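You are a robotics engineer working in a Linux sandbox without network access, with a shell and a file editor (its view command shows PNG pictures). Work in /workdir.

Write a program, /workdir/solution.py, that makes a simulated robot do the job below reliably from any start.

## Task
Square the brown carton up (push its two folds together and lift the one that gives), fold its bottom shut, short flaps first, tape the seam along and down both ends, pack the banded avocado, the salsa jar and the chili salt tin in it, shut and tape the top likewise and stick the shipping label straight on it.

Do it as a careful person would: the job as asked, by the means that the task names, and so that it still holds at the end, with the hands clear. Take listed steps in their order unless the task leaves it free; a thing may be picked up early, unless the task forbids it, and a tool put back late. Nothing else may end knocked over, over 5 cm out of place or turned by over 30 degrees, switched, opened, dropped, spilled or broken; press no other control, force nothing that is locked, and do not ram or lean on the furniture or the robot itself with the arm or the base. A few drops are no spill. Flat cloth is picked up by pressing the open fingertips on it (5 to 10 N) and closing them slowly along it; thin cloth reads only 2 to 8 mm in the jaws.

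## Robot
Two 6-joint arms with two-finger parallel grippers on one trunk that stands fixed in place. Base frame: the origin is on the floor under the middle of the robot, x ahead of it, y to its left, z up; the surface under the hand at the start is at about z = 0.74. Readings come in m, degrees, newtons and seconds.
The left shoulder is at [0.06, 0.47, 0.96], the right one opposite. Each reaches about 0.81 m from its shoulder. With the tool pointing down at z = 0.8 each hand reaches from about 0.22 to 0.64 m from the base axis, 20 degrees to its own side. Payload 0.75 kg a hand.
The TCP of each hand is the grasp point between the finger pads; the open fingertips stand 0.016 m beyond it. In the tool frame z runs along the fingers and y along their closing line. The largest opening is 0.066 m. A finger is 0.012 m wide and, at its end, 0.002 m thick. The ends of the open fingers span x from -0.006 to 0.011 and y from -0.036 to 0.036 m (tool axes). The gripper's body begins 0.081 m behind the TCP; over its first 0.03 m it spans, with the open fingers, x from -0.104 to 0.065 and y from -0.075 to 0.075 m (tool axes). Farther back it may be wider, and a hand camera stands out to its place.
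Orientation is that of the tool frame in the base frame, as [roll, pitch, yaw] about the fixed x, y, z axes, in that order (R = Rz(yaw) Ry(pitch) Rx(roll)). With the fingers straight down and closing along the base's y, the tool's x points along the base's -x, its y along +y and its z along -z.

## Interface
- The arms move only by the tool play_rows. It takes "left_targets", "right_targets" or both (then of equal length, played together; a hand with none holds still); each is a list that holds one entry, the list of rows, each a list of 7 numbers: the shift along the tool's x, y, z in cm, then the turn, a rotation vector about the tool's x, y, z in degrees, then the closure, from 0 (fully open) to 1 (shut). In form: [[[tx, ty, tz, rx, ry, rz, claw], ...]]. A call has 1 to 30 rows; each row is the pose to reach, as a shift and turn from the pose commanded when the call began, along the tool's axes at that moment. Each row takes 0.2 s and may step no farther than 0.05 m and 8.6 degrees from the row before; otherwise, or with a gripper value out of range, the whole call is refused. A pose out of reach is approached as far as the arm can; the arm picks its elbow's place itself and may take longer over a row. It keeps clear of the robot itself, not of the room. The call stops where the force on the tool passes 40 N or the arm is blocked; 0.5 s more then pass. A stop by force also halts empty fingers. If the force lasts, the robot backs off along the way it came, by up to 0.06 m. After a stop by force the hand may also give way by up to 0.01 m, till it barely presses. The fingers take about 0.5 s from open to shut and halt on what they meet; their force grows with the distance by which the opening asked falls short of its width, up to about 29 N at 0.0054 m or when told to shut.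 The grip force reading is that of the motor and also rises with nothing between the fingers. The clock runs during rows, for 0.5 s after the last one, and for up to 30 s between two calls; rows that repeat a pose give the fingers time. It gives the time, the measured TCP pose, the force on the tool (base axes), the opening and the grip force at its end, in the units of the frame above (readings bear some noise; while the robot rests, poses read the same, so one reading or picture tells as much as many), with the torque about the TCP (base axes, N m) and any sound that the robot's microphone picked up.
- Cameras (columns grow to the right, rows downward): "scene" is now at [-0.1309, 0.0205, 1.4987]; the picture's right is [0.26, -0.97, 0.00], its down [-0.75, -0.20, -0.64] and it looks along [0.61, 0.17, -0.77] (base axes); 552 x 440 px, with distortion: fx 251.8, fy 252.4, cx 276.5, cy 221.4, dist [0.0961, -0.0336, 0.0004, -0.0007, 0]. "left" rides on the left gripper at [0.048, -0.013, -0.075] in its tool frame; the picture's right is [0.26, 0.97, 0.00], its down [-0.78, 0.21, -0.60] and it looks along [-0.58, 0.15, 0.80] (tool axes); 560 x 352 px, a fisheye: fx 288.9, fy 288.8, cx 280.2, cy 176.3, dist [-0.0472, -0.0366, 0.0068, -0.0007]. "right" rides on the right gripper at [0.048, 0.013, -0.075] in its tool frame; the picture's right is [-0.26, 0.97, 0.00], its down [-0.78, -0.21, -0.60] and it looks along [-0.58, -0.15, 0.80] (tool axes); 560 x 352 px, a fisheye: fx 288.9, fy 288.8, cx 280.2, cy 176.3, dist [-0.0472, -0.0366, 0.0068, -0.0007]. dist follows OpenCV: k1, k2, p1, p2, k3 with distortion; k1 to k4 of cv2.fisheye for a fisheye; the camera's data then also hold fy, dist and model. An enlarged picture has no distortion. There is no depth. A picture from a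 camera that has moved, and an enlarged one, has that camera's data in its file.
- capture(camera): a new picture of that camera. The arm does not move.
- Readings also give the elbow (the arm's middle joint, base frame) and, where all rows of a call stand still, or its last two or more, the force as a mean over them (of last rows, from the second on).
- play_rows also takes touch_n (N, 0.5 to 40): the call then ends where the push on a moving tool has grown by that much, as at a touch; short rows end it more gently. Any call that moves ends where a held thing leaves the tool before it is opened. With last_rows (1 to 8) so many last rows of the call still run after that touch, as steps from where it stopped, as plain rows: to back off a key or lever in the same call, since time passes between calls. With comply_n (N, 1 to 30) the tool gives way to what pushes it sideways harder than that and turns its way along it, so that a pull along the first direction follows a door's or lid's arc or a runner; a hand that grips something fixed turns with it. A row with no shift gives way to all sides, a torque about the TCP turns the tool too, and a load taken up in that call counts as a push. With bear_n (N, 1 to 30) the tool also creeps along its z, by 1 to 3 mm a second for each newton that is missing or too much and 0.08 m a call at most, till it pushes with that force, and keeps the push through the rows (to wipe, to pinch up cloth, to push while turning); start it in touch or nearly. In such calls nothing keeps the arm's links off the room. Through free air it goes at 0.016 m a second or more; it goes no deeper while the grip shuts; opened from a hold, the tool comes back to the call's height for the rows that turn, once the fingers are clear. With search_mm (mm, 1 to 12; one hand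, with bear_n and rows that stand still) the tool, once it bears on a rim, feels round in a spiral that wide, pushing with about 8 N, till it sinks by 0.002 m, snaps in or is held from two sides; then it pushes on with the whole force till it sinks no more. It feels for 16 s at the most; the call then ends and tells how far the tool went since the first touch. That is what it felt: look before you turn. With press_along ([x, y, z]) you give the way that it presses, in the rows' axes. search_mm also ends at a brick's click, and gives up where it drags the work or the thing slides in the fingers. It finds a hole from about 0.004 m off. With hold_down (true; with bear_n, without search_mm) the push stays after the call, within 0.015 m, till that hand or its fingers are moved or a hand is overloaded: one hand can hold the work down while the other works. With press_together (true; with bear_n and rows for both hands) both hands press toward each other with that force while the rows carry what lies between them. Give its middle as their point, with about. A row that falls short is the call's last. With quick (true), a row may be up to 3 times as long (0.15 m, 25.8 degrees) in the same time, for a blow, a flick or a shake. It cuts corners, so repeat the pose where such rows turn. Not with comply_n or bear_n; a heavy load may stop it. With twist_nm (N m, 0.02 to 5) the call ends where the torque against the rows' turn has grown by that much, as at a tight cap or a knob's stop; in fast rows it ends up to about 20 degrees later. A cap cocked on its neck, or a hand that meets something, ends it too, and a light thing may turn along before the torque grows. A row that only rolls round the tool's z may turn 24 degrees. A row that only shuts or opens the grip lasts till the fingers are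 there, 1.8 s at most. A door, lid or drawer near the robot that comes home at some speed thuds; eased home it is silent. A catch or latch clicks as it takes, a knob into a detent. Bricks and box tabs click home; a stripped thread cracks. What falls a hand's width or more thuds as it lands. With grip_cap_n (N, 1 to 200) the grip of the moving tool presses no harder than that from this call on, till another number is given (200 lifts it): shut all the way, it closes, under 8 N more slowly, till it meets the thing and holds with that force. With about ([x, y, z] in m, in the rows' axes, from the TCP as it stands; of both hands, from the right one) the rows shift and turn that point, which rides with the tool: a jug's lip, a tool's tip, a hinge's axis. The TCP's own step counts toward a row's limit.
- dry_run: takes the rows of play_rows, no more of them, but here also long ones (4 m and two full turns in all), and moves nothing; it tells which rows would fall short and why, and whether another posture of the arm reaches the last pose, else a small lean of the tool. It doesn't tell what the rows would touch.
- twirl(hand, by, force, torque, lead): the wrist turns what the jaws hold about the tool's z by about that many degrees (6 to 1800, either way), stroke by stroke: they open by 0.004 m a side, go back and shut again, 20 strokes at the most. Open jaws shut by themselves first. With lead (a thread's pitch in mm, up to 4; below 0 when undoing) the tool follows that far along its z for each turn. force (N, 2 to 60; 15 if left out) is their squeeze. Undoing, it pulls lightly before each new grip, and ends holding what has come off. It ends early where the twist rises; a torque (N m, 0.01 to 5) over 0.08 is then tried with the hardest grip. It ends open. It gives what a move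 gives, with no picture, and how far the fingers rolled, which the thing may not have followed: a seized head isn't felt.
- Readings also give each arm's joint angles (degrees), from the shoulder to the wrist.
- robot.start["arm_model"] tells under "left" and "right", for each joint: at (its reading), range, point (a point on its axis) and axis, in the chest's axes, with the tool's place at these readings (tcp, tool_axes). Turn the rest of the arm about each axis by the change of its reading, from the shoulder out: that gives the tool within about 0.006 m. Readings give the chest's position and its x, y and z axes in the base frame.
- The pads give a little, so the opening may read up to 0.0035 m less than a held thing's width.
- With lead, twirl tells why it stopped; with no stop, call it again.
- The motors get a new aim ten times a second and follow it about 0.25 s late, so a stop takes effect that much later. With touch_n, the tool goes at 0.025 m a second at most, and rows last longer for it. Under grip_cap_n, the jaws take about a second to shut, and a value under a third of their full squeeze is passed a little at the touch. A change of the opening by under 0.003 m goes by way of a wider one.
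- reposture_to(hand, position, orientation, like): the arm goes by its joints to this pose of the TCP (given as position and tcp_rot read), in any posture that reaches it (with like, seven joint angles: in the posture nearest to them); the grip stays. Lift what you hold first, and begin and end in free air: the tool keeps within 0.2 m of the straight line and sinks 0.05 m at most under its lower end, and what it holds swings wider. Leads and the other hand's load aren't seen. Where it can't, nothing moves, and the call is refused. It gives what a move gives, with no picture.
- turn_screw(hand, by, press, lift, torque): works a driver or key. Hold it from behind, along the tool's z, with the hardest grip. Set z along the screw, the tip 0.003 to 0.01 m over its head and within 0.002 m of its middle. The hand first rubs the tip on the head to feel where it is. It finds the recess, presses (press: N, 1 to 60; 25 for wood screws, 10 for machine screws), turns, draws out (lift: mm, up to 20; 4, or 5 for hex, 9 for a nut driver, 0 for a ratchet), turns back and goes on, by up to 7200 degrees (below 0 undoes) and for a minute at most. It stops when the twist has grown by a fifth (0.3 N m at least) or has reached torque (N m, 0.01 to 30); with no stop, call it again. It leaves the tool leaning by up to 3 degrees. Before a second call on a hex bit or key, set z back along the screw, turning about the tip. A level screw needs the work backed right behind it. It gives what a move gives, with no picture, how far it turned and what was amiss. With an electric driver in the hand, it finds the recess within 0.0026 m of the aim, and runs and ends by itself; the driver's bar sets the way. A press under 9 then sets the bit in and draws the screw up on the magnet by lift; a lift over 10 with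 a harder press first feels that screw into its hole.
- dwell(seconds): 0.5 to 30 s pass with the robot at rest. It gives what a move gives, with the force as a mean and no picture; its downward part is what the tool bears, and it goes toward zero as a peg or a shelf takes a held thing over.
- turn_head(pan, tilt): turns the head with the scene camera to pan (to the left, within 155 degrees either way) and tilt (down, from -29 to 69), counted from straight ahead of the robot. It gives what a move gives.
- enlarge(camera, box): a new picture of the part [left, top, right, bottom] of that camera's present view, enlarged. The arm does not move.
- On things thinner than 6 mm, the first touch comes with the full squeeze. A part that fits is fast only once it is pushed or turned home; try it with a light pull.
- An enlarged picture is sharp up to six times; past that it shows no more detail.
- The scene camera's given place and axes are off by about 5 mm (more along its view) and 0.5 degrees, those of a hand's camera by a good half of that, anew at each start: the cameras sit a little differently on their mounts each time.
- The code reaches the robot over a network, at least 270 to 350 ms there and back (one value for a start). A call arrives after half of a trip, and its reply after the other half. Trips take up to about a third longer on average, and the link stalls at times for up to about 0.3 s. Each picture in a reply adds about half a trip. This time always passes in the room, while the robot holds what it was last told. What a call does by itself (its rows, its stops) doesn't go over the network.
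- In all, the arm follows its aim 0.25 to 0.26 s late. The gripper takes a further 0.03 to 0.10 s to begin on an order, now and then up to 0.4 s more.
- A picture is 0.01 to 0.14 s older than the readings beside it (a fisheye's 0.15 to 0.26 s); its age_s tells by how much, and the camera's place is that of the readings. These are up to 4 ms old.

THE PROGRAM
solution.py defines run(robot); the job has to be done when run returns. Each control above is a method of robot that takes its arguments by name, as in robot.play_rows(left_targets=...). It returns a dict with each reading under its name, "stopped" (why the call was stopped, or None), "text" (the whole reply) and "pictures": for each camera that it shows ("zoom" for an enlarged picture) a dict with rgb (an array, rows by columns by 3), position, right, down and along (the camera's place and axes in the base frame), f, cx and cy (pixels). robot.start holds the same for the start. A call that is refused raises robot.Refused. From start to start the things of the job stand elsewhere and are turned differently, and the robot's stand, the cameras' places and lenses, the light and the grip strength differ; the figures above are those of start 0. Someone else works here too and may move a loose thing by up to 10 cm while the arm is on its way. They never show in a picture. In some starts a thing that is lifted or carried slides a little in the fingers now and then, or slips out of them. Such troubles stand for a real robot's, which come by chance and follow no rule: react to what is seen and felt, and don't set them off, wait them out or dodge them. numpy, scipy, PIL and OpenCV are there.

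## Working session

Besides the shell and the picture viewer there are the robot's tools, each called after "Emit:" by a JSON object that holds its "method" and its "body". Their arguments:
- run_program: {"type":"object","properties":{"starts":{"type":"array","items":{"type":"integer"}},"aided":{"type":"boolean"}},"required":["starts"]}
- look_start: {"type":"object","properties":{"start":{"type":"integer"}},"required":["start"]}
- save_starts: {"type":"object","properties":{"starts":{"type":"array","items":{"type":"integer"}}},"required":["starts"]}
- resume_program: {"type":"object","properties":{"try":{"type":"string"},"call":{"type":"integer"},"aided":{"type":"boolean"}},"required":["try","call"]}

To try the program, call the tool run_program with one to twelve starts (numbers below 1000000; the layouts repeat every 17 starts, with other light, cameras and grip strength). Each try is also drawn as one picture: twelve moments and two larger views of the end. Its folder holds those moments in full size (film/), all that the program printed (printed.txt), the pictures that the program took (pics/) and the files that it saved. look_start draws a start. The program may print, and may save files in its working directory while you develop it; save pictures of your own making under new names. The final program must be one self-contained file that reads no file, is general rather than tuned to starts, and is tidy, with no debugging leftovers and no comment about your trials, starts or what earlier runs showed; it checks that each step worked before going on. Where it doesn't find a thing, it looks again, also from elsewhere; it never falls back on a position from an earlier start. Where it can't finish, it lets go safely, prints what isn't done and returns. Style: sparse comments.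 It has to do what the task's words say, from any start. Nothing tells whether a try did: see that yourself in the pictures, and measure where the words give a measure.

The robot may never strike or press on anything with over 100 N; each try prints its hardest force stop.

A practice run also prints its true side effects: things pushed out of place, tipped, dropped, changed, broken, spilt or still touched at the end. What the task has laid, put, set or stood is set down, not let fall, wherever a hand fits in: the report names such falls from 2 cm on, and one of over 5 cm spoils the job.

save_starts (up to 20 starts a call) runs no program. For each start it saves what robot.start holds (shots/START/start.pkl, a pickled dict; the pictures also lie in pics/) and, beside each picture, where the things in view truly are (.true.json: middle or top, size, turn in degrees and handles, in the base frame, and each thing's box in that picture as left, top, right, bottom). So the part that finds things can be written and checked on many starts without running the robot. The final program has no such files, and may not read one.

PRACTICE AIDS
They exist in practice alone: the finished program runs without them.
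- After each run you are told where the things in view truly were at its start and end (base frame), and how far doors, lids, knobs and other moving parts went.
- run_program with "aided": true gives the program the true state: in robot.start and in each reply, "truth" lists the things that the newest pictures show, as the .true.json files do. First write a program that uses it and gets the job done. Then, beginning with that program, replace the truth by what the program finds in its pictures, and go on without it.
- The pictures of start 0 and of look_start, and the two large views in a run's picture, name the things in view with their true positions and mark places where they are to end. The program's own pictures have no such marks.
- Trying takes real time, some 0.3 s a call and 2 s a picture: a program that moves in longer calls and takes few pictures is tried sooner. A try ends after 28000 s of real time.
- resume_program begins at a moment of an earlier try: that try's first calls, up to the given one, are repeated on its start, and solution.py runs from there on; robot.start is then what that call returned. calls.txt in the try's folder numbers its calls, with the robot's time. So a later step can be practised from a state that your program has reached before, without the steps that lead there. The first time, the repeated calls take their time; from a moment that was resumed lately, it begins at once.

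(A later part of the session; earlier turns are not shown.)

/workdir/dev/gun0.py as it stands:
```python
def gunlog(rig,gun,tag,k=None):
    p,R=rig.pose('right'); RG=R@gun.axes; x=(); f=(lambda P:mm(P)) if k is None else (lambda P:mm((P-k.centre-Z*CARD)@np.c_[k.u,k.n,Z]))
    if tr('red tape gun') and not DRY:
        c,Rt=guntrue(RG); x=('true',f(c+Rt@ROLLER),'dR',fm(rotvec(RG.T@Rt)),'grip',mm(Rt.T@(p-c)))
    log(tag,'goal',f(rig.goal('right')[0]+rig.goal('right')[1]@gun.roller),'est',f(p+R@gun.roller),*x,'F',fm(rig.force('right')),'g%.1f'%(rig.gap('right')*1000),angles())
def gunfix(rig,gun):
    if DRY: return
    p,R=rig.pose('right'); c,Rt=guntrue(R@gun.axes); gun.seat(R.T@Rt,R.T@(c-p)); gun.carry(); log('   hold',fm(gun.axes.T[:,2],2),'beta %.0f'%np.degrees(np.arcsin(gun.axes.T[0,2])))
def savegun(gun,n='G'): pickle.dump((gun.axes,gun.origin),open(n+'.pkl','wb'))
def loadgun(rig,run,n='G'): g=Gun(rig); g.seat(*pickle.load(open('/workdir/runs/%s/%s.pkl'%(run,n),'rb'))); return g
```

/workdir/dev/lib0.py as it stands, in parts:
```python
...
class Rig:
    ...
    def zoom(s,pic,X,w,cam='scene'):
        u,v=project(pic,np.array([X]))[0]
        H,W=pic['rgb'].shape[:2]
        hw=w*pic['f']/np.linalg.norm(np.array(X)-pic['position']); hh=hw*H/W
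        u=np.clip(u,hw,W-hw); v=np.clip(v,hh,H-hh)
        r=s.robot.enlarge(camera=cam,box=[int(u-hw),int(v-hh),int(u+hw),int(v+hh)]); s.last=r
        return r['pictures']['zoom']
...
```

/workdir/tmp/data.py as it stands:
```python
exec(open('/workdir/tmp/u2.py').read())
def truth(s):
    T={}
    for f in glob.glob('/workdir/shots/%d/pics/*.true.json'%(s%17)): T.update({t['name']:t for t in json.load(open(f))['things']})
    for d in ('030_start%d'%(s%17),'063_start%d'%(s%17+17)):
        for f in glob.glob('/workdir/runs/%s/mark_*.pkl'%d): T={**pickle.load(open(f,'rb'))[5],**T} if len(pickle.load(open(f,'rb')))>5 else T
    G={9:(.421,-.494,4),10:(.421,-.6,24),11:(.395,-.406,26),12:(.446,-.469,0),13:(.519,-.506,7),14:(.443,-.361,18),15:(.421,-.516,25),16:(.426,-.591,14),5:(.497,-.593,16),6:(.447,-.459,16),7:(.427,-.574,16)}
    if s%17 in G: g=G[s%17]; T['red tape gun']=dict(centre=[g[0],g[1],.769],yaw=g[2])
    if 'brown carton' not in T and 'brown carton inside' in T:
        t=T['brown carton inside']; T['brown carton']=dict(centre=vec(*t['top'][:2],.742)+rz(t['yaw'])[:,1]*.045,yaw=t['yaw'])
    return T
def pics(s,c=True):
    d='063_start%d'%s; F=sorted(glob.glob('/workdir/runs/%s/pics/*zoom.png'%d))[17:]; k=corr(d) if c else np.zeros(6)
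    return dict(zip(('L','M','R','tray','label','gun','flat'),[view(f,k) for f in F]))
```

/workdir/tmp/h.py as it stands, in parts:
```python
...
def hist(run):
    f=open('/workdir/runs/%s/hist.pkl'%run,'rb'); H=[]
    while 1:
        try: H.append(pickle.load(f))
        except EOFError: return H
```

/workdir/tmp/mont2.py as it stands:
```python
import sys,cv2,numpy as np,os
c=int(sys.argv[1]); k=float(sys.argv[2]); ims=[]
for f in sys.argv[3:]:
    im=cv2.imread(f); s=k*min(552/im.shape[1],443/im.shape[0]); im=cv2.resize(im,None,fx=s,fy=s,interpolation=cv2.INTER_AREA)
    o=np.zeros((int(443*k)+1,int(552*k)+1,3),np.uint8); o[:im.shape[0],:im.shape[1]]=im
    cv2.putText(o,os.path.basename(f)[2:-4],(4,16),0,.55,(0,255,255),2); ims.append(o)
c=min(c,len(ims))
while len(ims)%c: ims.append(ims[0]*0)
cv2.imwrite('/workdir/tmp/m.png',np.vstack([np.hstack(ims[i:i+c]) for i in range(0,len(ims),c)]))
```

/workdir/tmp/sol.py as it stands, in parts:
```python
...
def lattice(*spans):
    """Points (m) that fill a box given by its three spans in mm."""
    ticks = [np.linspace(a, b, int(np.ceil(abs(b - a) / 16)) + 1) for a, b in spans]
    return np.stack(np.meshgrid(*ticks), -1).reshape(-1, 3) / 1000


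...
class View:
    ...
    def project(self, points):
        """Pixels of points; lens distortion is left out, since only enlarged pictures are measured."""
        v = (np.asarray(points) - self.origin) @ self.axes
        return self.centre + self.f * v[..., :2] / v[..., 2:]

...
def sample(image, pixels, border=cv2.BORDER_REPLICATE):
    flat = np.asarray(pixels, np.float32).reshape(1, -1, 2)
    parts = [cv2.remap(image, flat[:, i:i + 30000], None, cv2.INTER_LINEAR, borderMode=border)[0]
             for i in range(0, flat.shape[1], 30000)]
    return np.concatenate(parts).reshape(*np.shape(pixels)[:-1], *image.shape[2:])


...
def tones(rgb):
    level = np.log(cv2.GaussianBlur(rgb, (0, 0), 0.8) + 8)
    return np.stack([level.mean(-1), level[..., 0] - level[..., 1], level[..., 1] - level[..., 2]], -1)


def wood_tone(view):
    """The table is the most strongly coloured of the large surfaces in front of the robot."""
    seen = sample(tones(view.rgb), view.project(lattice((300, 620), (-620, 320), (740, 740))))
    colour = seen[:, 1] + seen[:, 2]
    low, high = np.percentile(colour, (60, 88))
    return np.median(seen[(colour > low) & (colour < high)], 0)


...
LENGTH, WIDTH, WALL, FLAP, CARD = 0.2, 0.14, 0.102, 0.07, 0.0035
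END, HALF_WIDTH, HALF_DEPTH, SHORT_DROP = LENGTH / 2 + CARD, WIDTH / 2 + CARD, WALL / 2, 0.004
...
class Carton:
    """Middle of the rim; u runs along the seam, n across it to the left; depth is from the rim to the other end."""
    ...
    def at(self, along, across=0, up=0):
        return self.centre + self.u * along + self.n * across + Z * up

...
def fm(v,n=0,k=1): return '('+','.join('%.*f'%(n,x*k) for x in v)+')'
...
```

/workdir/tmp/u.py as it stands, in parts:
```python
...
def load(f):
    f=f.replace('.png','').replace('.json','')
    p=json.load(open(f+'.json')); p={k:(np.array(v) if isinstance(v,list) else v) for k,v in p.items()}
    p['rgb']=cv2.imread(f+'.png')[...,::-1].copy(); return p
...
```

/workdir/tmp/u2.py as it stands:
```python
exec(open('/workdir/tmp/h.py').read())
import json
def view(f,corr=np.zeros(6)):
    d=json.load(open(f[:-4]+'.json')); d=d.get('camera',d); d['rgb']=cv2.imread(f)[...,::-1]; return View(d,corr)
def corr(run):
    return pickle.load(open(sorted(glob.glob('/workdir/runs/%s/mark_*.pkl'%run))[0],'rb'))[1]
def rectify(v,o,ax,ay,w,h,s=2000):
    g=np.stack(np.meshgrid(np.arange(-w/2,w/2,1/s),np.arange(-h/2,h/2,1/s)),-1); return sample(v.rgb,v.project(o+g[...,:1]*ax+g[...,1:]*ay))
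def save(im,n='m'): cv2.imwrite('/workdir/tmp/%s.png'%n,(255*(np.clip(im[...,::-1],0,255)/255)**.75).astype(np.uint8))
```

```bash
cd /workdir
cat > tmp/q2.py <<'EOF'
exec(open('/workdir/tmp/data.py').read())
for s in range(17,34):
    d='%s_start%d'%('063' if s<26 else '072',s); F=sorted(glob.glob('/workdir/runs/%s/pics/*zoom.png'%d)); v=view(F[16],corr(d)); wood=wood_tone(v)
    P=lattice((300,420),(-560,-880),(740,740)); t=sample(tones(v.rgb),v.project(P),cv2.BORDER_CONSTANT)-wood; t=t.reshape(21,-1,3)
    print(s-17,*['%3.0f'%(100*np.sort(r[:,1])[-3]) for r in t[4:]])
print('  ',*['%3.0f'%(-100*y) for y in P.reshape(21,-1,3)[4:,0,1]])
EOF
python3 tmp/q2.py
```

```text
0   1   1   1   2   2   2   1 -10 -19 -17 -26 -26 -26 -26 -26 -26 -26
1   2   1   2   1   2   2   3   3   3 -32 -32 -32 -32 -32 -32 -32 -32
2   2   3   3   2   2   2   2 -12 -18 -16 -16 -28 -28 -28 -28 -28 -28
3  -0  -0   0   1 -19 -19 -19 -18 -18 -33 -33 -33 -33 -33 -33 -33 -33
4  73  27   2   2   3   3   3   3   4 -26 -26 -26 -26 -26 -26 -26 -26
5  -0   1  55  75  43   6   2   2   1 -29 -29 -29 -29 -29 -29 -29 -29
6   1   1   2   2   3   3   2   2   2 -31 -31 -31 -31 -31 -31 -31 -31
7  77  80  69  38   2   2   2   1   1 -13 -31 -31 -31 -31 -31 -31 -31
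8   3   3   3   3   3   4   4   5   5   5 -22 -22 -22 -22 -22 -22 -22
9   1   1   2   2   1   1   1   2   0   1  -8 -20 -17 -17 -28 -28 -28
10   2  54  74  79  67  52   5   3   3   3   4   2   2   1 -31 -31 -31
11   2   2   2   3   2   3   2  -9 -19 -16 -17 -16 -17 -19 -31 -31 -31
12   1   1   1   2   3   2   1   2   3   2 -15 -18 -17 -16 -36 -36 -36
13   4   2   3   3   3   3   2   4   3   3   3   3   2 -13 -24 -24 -24
14   1   1   1   1  -9 -20 -17 -17 -17 -17 -17 -17 -18 -34 -34 -34 -34
15  51   2   2   1   2   2   2   3   2   2   1   0   0 -30 -30 -30 -30
16  34  75  77  64  27   2   2   2   2   1   1   0 -29 -29 -29 -29 -29
    62  64  66  67  69  70  72  74  75  77  78  80  82  83  85  86  88
```

```bash
cd /workdir; for r in 053 061 066 067 068 070 071; do echo "## $r"; sed -n '/^def run/,$p' runs/${r}_start0/solution.py; done
```

```text
## 053
def run(robot):
    rig,eye,_=resume(robot,'050_start0','up'); carton=stood(eye)
    for name in('far','near'):
        start_short_flap(rig,carton,name); carton=stood(eye)
    mark('pre',rig,eye)
    for h in HANDS:
        rig.enter(h, [short_flap_pose(carton, h, 10, 0.012)] + [short_flap_pose(carton, h, a) for a in (60, 130)])
    rig.settle(*HANDS); brief(rig,'in')
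    for A in ((15,30),(45,60),(75,90),(105,120,135)):
        rig.move(**{h: [short_flap_pose(carton, h, a, 0, min(4, a / 20)) for a in A] for h in HANDS},step=0.008)
        if A[0] in(15,45,105): shot(eye,'%03d'%(A[0]),carton.centre,.17)
        brief(rig,A[-1])
    rig.call('dwell', seconds=25); brief(rig,'held')
    rig.move(**{h: [short_flap_pose(carton, h, a, 0.004) for a in range(120, 44, -25)] for h in HANDS}, step=0.01)
    for h in HANDS: rig.rise(h)
    k=stood(eye); mark('short',rig,eye)
    if DRY or min(tr('brown carton %s bottom flap'%n)['now'] for n in('left','right'))>65:
        fold_first_long_flap(rig,k); k=stood(eye)
        fold_long_flap(rig,k,'right',90); leave_long_flap(rig,k,'right'); k=stood(eye); mark('long',rig,eye)
        hold_flaps_shut(rig,k); shot(eye,'a',k.centre,.2); k=stood(eye); brief(rig,'hold'); mark('held',rig,eye)
    away(rig)
## 061
def run(robot):
    rig,eye,_=resume(robot,'059_start0','taped'); k=stood(eye); place=vec(.41,-.19,0)
    way,gap=lay_on_side(rig,k,place); shot(eye,'0',k.at(0,0,-.09),.17); brief(rig,gap,['right']); handshot(rig,'right','0h')
    for i in(2,4,6):
        rig.move(right=way[i-1:i+1],step=.015,swing=4); shot(eye,'%d'%i,place+Z*.84,.2); brief(rig,i,['right'])
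    rig.move(right=way[7],step=.015,swing=4); rig.shift('right',-Z*.012,step=.004); shot(eye,'7',place+Z*.84,.2); brief(rig,'dn',['right'])
    rig.move(right=(None,None,.02),rows=4); rig.shift('right',-Y*.05,step=.01); rig.ceiling=.9; rig.rise('right')
    c,yaw=lying(eye,place); mark('side',rig,eye)
    stand_up(rig,c,yaw,WORK,HALF_DEPTH+CARD); rig.ceiling=.93; rig.park('right'); shot(eye,'8',WORK+Z*.84,.2); stood(eye); mark('upright',rig,eye)
    away(rig)
## 066
def run(robot):
    sc,rig,eye=sresume(robot,'064_start0','packed'); k=sc.carton
    slide_carton(rig,k,WORK,-30); sc.measure()
    fold_short_flaps(rig,k); shot(eye,'1',k.at(0,0,.03),.17); brief(rig,'short')
    fold_first_long_flap(rig,k); sc.measure()
    fold_long_flap(rig,k,'right',90); leave_long_flap(rig,k,'right'); rig.park('right'); sc.measure(); shot(eye,'2',k.centre,.15); smark('long',sc)
    hold_flaps_shut(rig,k); shot(eye,'3',k.centre,.17); brief(rig,'held'); smark('held',sc)
    g=sc.find('tape gun'); log(mm(g.place),g.yaw); gun=take_gun(rig,g.place,g.yaw); W=tape_way(gun,k)
    rig.enter('right',W[0][:1]+[]) if 0 else None
    log('tape ease',ease('right',sum(W,[])),*['%.0f'%(1000*clearance(np.vstack([np.vstack([hand_points(*w[:2]),w[0]+rig.arms['right'].held@w[1].T]) for w in S]),[PLATFORM,TABLE_TOP])) for S in W])
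    smark('gun',sc); away(rig)
## 067
def run(robot):
    sc,rig,eye=sresume(robot,'066_start0','gun'); k=sc.carton; gun=Gun(rig); W=tape_way(gun,k)
    def pic(n):
        p,R=rig.pose('right'); v=shot(eye,n,p+R@(gun.origin+gun.axes@X*.03),.13); gunlog(rig,gun,n,k)
        if not DRY: pickle.dump((v.data,eye.correction,sc.wood,p,R,guntrue(R@gun.axes)),open('g_%s.pkl'%n,'wb'))
    rig.enter('right',W[0][:1]+sum(W,[])); rig.settle('right'); pic('a'); handshot(rig,'right','h')
    for n,(pt,az,lean) in dict(b=((.42,-.36,.89),k.yaw+180,15),c=((.42,-.36,.89),k.yaw+180,-30),d=((.42,-.36,.89),k.yaw+220,0),e=((.42,-.36,.89),k.yaw+140,0)).items():
        rig.move(right=gun.pose(vec(*pt),rz(az)[:,0],lean)); rig.settle('right'); pic(n)
    rig.move(right=W[0][0]); rig.settle('right'); pic('f'); gunfix(rig,gun); savegun(gun); smark('over',sc)
    W=tape_way(gun,k)
    for i,w in enumerate(W):
        if i==4: rig.move(left=[(rig.goal('left')[0]+Z*.03,),(rig.goal('left')[0]+Z*.04+k.n*.2,)])
        rig.move(right=w,step=.02 if i in(0,8) else .008,swing=4); eye.look(k.centre+Z*.05,.3); gunlog(rig,gun,'%d'%i,k)
        if i==4:
            p,R,*_=steady_pose(k,.025); rig.move(left=[(p-R[:,2]*vec(1,1,0)*.12+Z*.02,R,0),(p,R)]); rig.move(left=steady_pose(k,0,20),step=.006); brief(rig,'steady',['left'])
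    rig.shift('left',Z*.05); rig.park('left'); g=sc.things['tape gun']
    put_gun_down(rig,gun,g.place,g.yaw); rig.park('right'); sc.measure(); shot(eye,'near',k.at(-.02,0,-.02),.13); smark('taped',sc); away(rig)
## 068
def run(robot):
    sc,rig,eye=sresume(robot,'067_start0','over'); k=sc.carton; gun=Gun(rig)
    def fit(n):
        p,R=rig.pose('right'); v=shot(eye,n,p+R@(gun.origin+gun.axes@X*.07),.11); g=copy.copy(gun); s=0 if DRY else g.fit(v)
        log('   fit %.2f'%s,mm((p+R@g.roller-k.centre-Z*CARD)@np.c_[k.u,k.n,Z]),fm(rotvec(gun.axes.T@g.axes))); return g
    gun=fit('00'); gun.carry(); savegun(gun)
    r,F=ROLLER_RADIUS,8; wall=END+r
    for i,w in enumerate([(wall+.02,-.062,15),(wall+.004,-.062,15),(wall,-.052,15,F),(wall,-.03,15,F),(wall,-.004,15,F),(wall-.002,r+.002,15,2),(END-.008,r+.003,12),(END-.01,r,12,0,F),(.07,r,9,1,F),(.04,r,6,1,F),(-.01,r,0,1,F)]):
        rig.move(right=tape_pose(gun,k,*w),step=.008,swing=4); 
        if i>1: fit('%02d'%i)
        eye.look(k.centre+Z*.05,.3); gunlog(rig,gun,'%d'%i,k)
    away(rig)
## 070
def run(robot):
    sc,rig,eye=sresume(robot,'067_start0','over'); k=sc.carton; gun=loadgun(rig,'068_start0'); gun.carry(); W=tape_way(gun,k)
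    for i,S in enumerate(W):
        if i==4: rig.move(left=[(rig.goal('left')[0]+Z*.03,),(rig.goal('left')[0]+Z*.04+k.n*.2,)])
        for w in (S if i in(1,2,6) else [S]):
            rig.move(right=w,step=.02 if i in(0,8) else .008,swing=4); eye.look(k.centre+Z*.05,.3); gunlog(rig,gun,'%d'%i,k)
        if i==4:
            p,R,*_=steady_pose(k,.025); rig.move(left=[(p-R[:,2]*vec(1,1,0)*.12+Z*.02,R,0),(p,R)]); rig.move(left=steady_pose(k,0,20),step=.006)
    rig.shift('left',Z*.05); rig.park('left'); g=sc.things['tape gun']
    put_gun_down(rig,gun,g.place,g.yaw); rig.ceiling=.86
    rig.enter('right',[(k.at(.19,0,.03),tool(k.yaw+180,10))]); handshot(rig,'right','0far')
    rig.park('right'); k.flaps=dict.fromkeys(FLAPS,90); sc.measure(); shot(eye,'1near',k.at(-.02,0,-.02),.13); smark('taped',sc)
    L=sc.find('label'); log(mm(L.place),L.yaw)
    def way(roll): return [label_pose(L.place+Z*.01,L.yaw,65,roll,.024,.04),label_pose(L.place,L.yaw,65,roll),label_pose(k.at(0,.03,.05),k.yaw,62,roll),label_pose(k.at(0,.03,CARD),k.yaw,62,roll)]
    log([ease('left',way(r)) for r in(90,-90)]); roll=max((90,-90),key=lambda r:ease('left',way(r))); w=way(roll)
    rig.enter('left',w); rig.settle('left'); rig.move(left=w[1],step=.008); rig.settle('left'); shot(eye,'2',L.place,.1); handshot(rig,'left','2h')
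    log('gap',pinch(rig,'left')); shot(eye,'3',L.place,.1); glog('pinch','label'); smark('pinch',sc)
    d=rz(L.yaw)[:,0]
    for i,(b,z) in enumerate(((.02,.005),(.04,.01),(.04,.02),(.0,.05))):
        rig.shift('left',-d*b+Z*z,step=.008); shot(eye,'4%d'%i,rig.tip('left')+d*.04,.1); glog('pull','label'); brief(rig,'',['left']); log([ (n,t) for n,t in TRUTH.items() if 'label' in n and 'feeder' not in n][:1] if i==3 else '')
    handshot(rig,'left','5h'); smark('lifted',sc,roll=roll); away(rig)
## 071
def run(robot):
    sc,rig,eye=sresume(robot,'070_start0','lifted'); k=sc.carton; roll=MEM['roll']; c=k.at(0,.026,CARD); end=c+k.u*.057
    def pose(a,r,gap=None): return at_tip(end+(Z*sin(a)-k.u*cos(a))*r,tool(k.yaw,63,roll),gap)
    def see(n):
        shot(eye,n,c+Z*.02,.11); t=tr('shipping label'); log(n,'tip',mm((rig.tip('left')-c)@rz(k.yaw)),mm((vec(*t['centre'])-c)@rz(k.yaw)),t['yaw']+90,t['tilt'],t['foot_top_z'],'F',fm(rig.force('left')),fm(rig.force('right')),angles()[:24])
    p,R,*_=pose(39,.092)
    rig.move(left=[(rig.goal('left')[0]+Z*.04,),(p+Z*.03,R),(p+Z*.012,R)],step=.02); rig.settle('left'); see('0')
    for i,(a,r) in enumerate(((36,.092),(25,.093),(13,.094),(3,.094))):
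        rig.move(left=pose(a,r),step=.005); see('1%d'%i)
    smark('laid',sc,roll=roll)
    R=tool(k.yaw+110,30)
    def press(x,y,up=0,F=0): return at_tip(c+k.u*x+k.n*y+Z*up,R,0,-Z*F)
    rig.enter('right',[press(.0,0,.02),press(.05,0)]); rig.settle('right'); rig.move(right=press(0,0,0,6),step=.005); see('2')
    rig.move(right=press(.05,0,0,6),step=.008); rig.move(right=[press(.05,0,.012),press(.0,0,.012),press(.0,0,0,6)],step=.008); see('3')
    p=rig.goal('left')[0]; rig.move(left=(p+Z*.003,None,.008),rows=4); see('4')
    for i in range(3): rig.shift('left',-k.u*.012,step=.004); see('5%d'%i)
    rig.move(left=(rig.goal('left')[0]-k.u*.03+Z*.05,)); rig.park('left'); see('6')
    rig.move(right=press(-.05,0,0,6),step=.008); rig.move(right=press(-.05,0,.02)); rig.park('right'); see('7'); away(rig)
```

```bash
cd /workdir; cat > tmp/q3.py <<'EOF'
exec(open('/workdir/tmp/data.py').read())
for run in ('059_start0','070_start0'):
  H=hist(run)
  for i,(n,args,r,A) in enumerate(H):
    if 'heard' in r['text']: print(run,i,[l for l in r['text'].split('\n') if 'heard' in l],[k for k in r if not k.startswith(('left','right'))] if i<9 else '')
F=sorted(glob.glob('/workdir/runs/070_start0/pics/*zoom.png')); k=Carton(0,0,0); wood,T,C,_=pickle.load(open('/workdir/runs/070_start0/scene_taped.pkl','rb')); k.__dict__.update(C)
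im=cv2.imread('/workdir/runs/070_start0/s_1near.png')
for f in F:
    v=view(f,corr('070_start0'))
    if np.abs((255*(v.rgb[...,::-1]/255)**.75).astype(np.uint8)-im.astype(int)).max()<2 if v.rgb.shape==im.shape else 0: break
t=tones(v.rgb)
for n,P in dict(top=[k.at(a,0,CARD) for a in np.linspace(-.09,.09,5)],off=[k.at(a,.05,CARD) for a in np.linspace(-.09,.09,5)],leg=[k.at(-END,0,-a) for a in np.linspace(.005,.045,5)],offleg=[k.at(-END,.05,-a) for a in np.linspace(.005,.045,5)]).items(): print(n,*[fm(x,2) for x in sample(t,v.project(np.array(P)))-wood])
EOF
python3 tmp/q3.py; python3 tmp/mont2.py 2 .8 runs/070_start0/s_1near.png runs/070_start0/s_0far.png
```

```text
059_start0 0 ['heard: rip'] ['stopped', 'text', 'time_s', 'chest position', 'chest axes', 'head pan, tilt', 'heard', 'stops so far', 'truth']
059_start0 4 ['heard: rip'] ['stopped', 'text', 'time_s', 'chest position', 'chest axes', 'head pan, tilt', 'heard', 'stops so far', 'truth']
059_start0 5 ['heard: rip'] ['stopped', 'text', 'time_s', 'chest position', 'chest axes', 'head pan, tilt', 'heard', 'stops so far', 'truth']
059_start0 7 ['heard: rip'] ['stopped', 'text', 'time_s', 'chest position', 'chest axes', 'head pan, tilt', 'heard', 'stops so far', 'truth']
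059_start0 11 ['heard: snap'] 
070_start0 2 ['heard: rip, snap, rip'] ['stopped', 'text', 'time_s', 'chest position', 'chest axes', 'head pan, tilt', 'heard', 'stops so far', 'truth']
070_start0 3 ['heard: rip'] ['stopped', 'text', 'time_s', 'chest position', 'chest axes', 'head pan, tilt', 'heard', 'stops so far', 'truth']
070_start0 5 ['heard: rip, rip, rip'] ['stopped', 'text', 'time_s', 'chest position', 'chest axes', 'head pan, tilt', 'heard', 'stops so far', 'truth']
070_start0 7 ['heard: rip, rip'] ['stopped', 'text', 'time_s', 'chest position', 'chest axes', 'head pan, tilt', 'heard', 'stops so far', 'truth']
070_start0 10 ['heard: rip, rip'] 
070_start0 11 ['heard: rip'] 
070_start0 12 ['heard: rip, snap, rip'] 
070_start0 13 ['heard: snap'] 
top (0.06,0.10,0.14) (-0.03,0.12,0.27) (-0.05,0.12,0.36) (-0.05,0.13,0.38) (-0.04,0.12,0.41)
off (0.23,-0.08,-0.15) (0.25,-0.07,-0.14) (0.27,-0.08,-0.14) (0.26,-0.08,-0.14) (0.27,-0.10,-0.16)
leg (-0.68,0.16,0.46) (-0.74,0.18,0.56) (-0.75,0.17,0.59) (-0.71,0.14,0.58) (-0.72,0.19,0.55)
offleg (0.01,-0.09,-0.18) (-0.47,-0.04,0.01) (-0.44,-0.03,-0.03) (-0.41,-0.04,-0.02) (-0.42,-0.02,-0.03)
```

View /workdir/tmp/m.png

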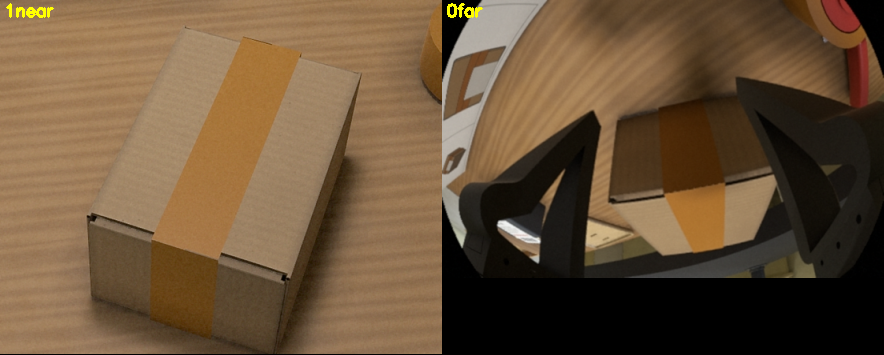

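```bash
cd /workdir; ls -la . src dev tmp | head -150; wc -l src/* dev/*; cat mk.sh
```

```text
.:
total 144
drwxr-xr-x  10 agent agent  4096 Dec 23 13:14 .
drwxr-xr-x  22 root  root   4096 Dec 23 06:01 ..
drwxr-xr-x   2 agent agent  4096 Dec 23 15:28 __pycache__
drwxr-xr-x   2 agent agent  4096 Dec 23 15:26 dev
-rw-r--r--   1 agent agent  2317 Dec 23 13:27 dry.py
-rwxr-xr-x   1 agent agent    44 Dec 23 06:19 last.sh
-rwxr-xr-x   1 agent agent   203 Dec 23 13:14 mk.sh
drwxr-xr-x   2 agent agent  4096 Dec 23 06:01 pics
drwxr-xr-x 102 agent agent  4096 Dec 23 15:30 runs
drwxr-xr-x  19 agent agent  4096 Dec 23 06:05 shots
-rwxr-xr-x   1 agent agent   309 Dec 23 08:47 show.sh
-rw-r--r--   1 agent agent 74471 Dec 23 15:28 solution.py
drwxr-xr-x   2 agent agent  4096 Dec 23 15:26 src
drwxr-xr-x   3 agent agent  4096 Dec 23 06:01 start0
drwxr-xr-x   2 agent agent  4096 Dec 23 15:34 tmp

dev:
total 48
drwxr-xr-x  2 agent agent  4096 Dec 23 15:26 .
drwxr-xr-x 10 agent agent  4096 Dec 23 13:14 ..
-rw-r--r--  1 agent agent  1639 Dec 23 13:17 aid.py
-rw-r--r--  1 agent agent  1693 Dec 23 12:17 box0.py
-rw-r--r--  1 agent agent   896 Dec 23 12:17 gun0.py
-rw-r--r--  1 agent agent 10493 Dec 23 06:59 lib0.py
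-rw-r--r--  1 agent agent   648 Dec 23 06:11 p1.py
-rw-r--r--  1 agent agent  1199 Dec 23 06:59 p2.py
-rw-r--r--  1 agent agent  1219 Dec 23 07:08 p3.py
-rw-r--r--  1 agent agent  2301 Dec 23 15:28 t.py

src:
total 100
drwxr-xr-x  2 agent agent  4096 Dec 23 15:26 .
drwxr-xr-x 10 agent agent  4096 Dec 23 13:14 ..
-rw-r--r--  1 agent agent 17961 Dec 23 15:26 10_core.py
-rw-r--r--  1 agent agent  2549 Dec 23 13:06 20_camera.py
-rw-r--r--  1 agent agent  5167 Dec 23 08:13 30_calib.py
-rw-r--r--  1 agent agent  6377 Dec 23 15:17 40_sight.py
-rw-r--r--  1 agent agent  6852 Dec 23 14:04 45_carton.py
-rw-r--r--  1 agent agent  3317 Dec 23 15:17 50_scene.py
-rw-r--r--  1 agent agent  2527 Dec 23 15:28 55_square.py
-rw-r--r--  1 agent agent  4675 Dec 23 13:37 60_flaps.py
-rw-r--r--  1 agent agent  4763 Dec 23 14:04 65_tape.py
-rw-r--r--  1 agent agent  2941 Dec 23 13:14 70_flip.py
-rw-r--r--  1 agent agent  6679 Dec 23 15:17 75_goods.py
-rw-r--r--  1 agent agent   392 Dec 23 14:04 80_label.py
-rw-r--r--  1 agent agent  3742 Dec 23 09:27 dev.py

tmp:
total 2240
drwxr-xr-x  2 agent agent    4096 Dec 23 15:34 .
drwxr-xr-x 10 agent agent    4096 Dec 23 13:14 ..
-rw-r--r--  1 agent agent  265651 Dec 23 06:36 a.png
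-rw-r--r--  1 agent agent 1127906 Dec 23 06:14 b.png
-rw-r--r--  1 agent agent    1184 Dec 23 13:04 c1.py
-rw-r--r--  1 agent agent     830 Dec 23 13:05 c2.py
-rw-r--r--  1 agent agent    1049 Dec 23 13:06 c3.py
-rw-r--r--  1 agent agent     518 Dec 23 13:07 c4.py
-rw-r--r--  1 agent agent    1648 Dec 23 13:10 c5.py
-rw-r--r--  1 agent agent    1361 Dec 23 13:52 c6.py
-rw-r--r--  1 agent agent    1120 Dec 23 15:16 data.py
-rw-r--r--  1 agent agent    2973 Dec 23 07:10 design.py
-rw-r--r--  1 agent agent    2134 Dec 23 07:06 fiterr.py
-rw-r--r--  1 agent agent     922 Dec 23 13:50 g1.py
-rw-r--r--  1 agent agent    1019 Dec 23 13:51 g2.py
-rw-r--r--  1 agent agent     156 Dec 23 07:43 g2h.py
-rw-r--r--  1 agent agent    2006 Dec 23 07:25 g3.py
-rw-r--r--  1 agent agent    1661 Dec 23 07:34 g4.py
-rw-r--r--  1 agent agent    2515 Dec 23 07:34 g5.py
-rw-r--r--  1 agent agent    1347 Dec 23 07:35 g6.py
-rw-r--r--  1 agent agent     219 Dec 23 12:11 h.py
-rw-r--r--  1 agent agent     855 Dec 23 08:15 h1.py
-rw-r--r--  1 agent agent     158 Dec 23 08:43 k.py
-rw-r--r--  1 agent agent     494 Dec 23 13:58 k1.py
-rw-r--r--  1 agent agent  286666 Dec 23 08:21 lay.png
-rw-r--r--  1 agent agent    1782 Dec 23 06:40 lay.py
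-rw-r--r--  1 agent agent  372934 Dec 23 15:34 m.png
-rw-r--r--  1 agent agent     689 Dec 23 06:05 mont.py
-rw-r--r--  1 agent agent     558 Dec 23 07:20 mont2.py
-rw-r--r--  1 agent agent    1048 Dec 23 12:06 off.py
-rw-r--r--  1 agent agent     476 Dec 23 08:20 ov.py
-rw-r--r--  1 agent agent    1435 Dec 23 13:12 p1.py
-rw-r--r--  1 agent agent    1426 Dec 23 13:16 p2.py
-rw-r--r--  1 agent agent    1255 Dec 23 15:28 p3.py
-rw-r--r--  1 agent agent    1057 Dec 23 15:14 pl.py
-rw-r--r--  1 agent agent     605 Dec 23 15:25 q1.py
-rw-r--r--  1 agent agent     480 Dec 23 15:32 q2.py
-rw-r--r--  1 agent agent    1037 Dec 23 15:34 q3.py
-rw-r--r--  1 agent agent     944 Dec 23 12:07 s1.py
-rw-r--r--  1 agent agent     922 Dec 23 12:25 s2.py
-rw-r--r--  1 agent agent   72170 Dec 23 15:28 sol.py
-rw-r--r--  1 agent agent     232 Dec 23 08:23 tt.py
-rw-r--r--  1 agent agent    1412 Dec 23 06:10 u.py
-rw-r--r--  1 agent agent     599 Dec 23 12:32 u2.py
  427 src/10_core.py
   59 src/20_camera.py
  101 src/30_calib.py
  117 src/40_sight.py
  122 src/45_carton.py
   74 src/50_scene.py
   51 src/55_square.py
   98 src/60_flaps.py
  101 src/65_tape.py
   69 src/70_flip.py
  144 src/75_goods.py
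   10 src/80_label.py
   60 src/dev.py
   21 dev/aid.py
   30 dev/box0.py
   10 dev/gun0.py
  208 dev/lib0.py
   13 dev/p1.py
   23 dev/p2.py
   18 dev/p3.py
   31 dev/t.py
 1787 total
#!/bin/bash
cd /workdir; cat src/[0-9]*.py src/dev.py dev/gun0.py dev/box0.py dev/aid.py > tmp/sol.py; cat tmp/sol.py ${1:-dev/t.py} > solution.py; python3 -m py_compile solution.py && python3 dry.py $2
```

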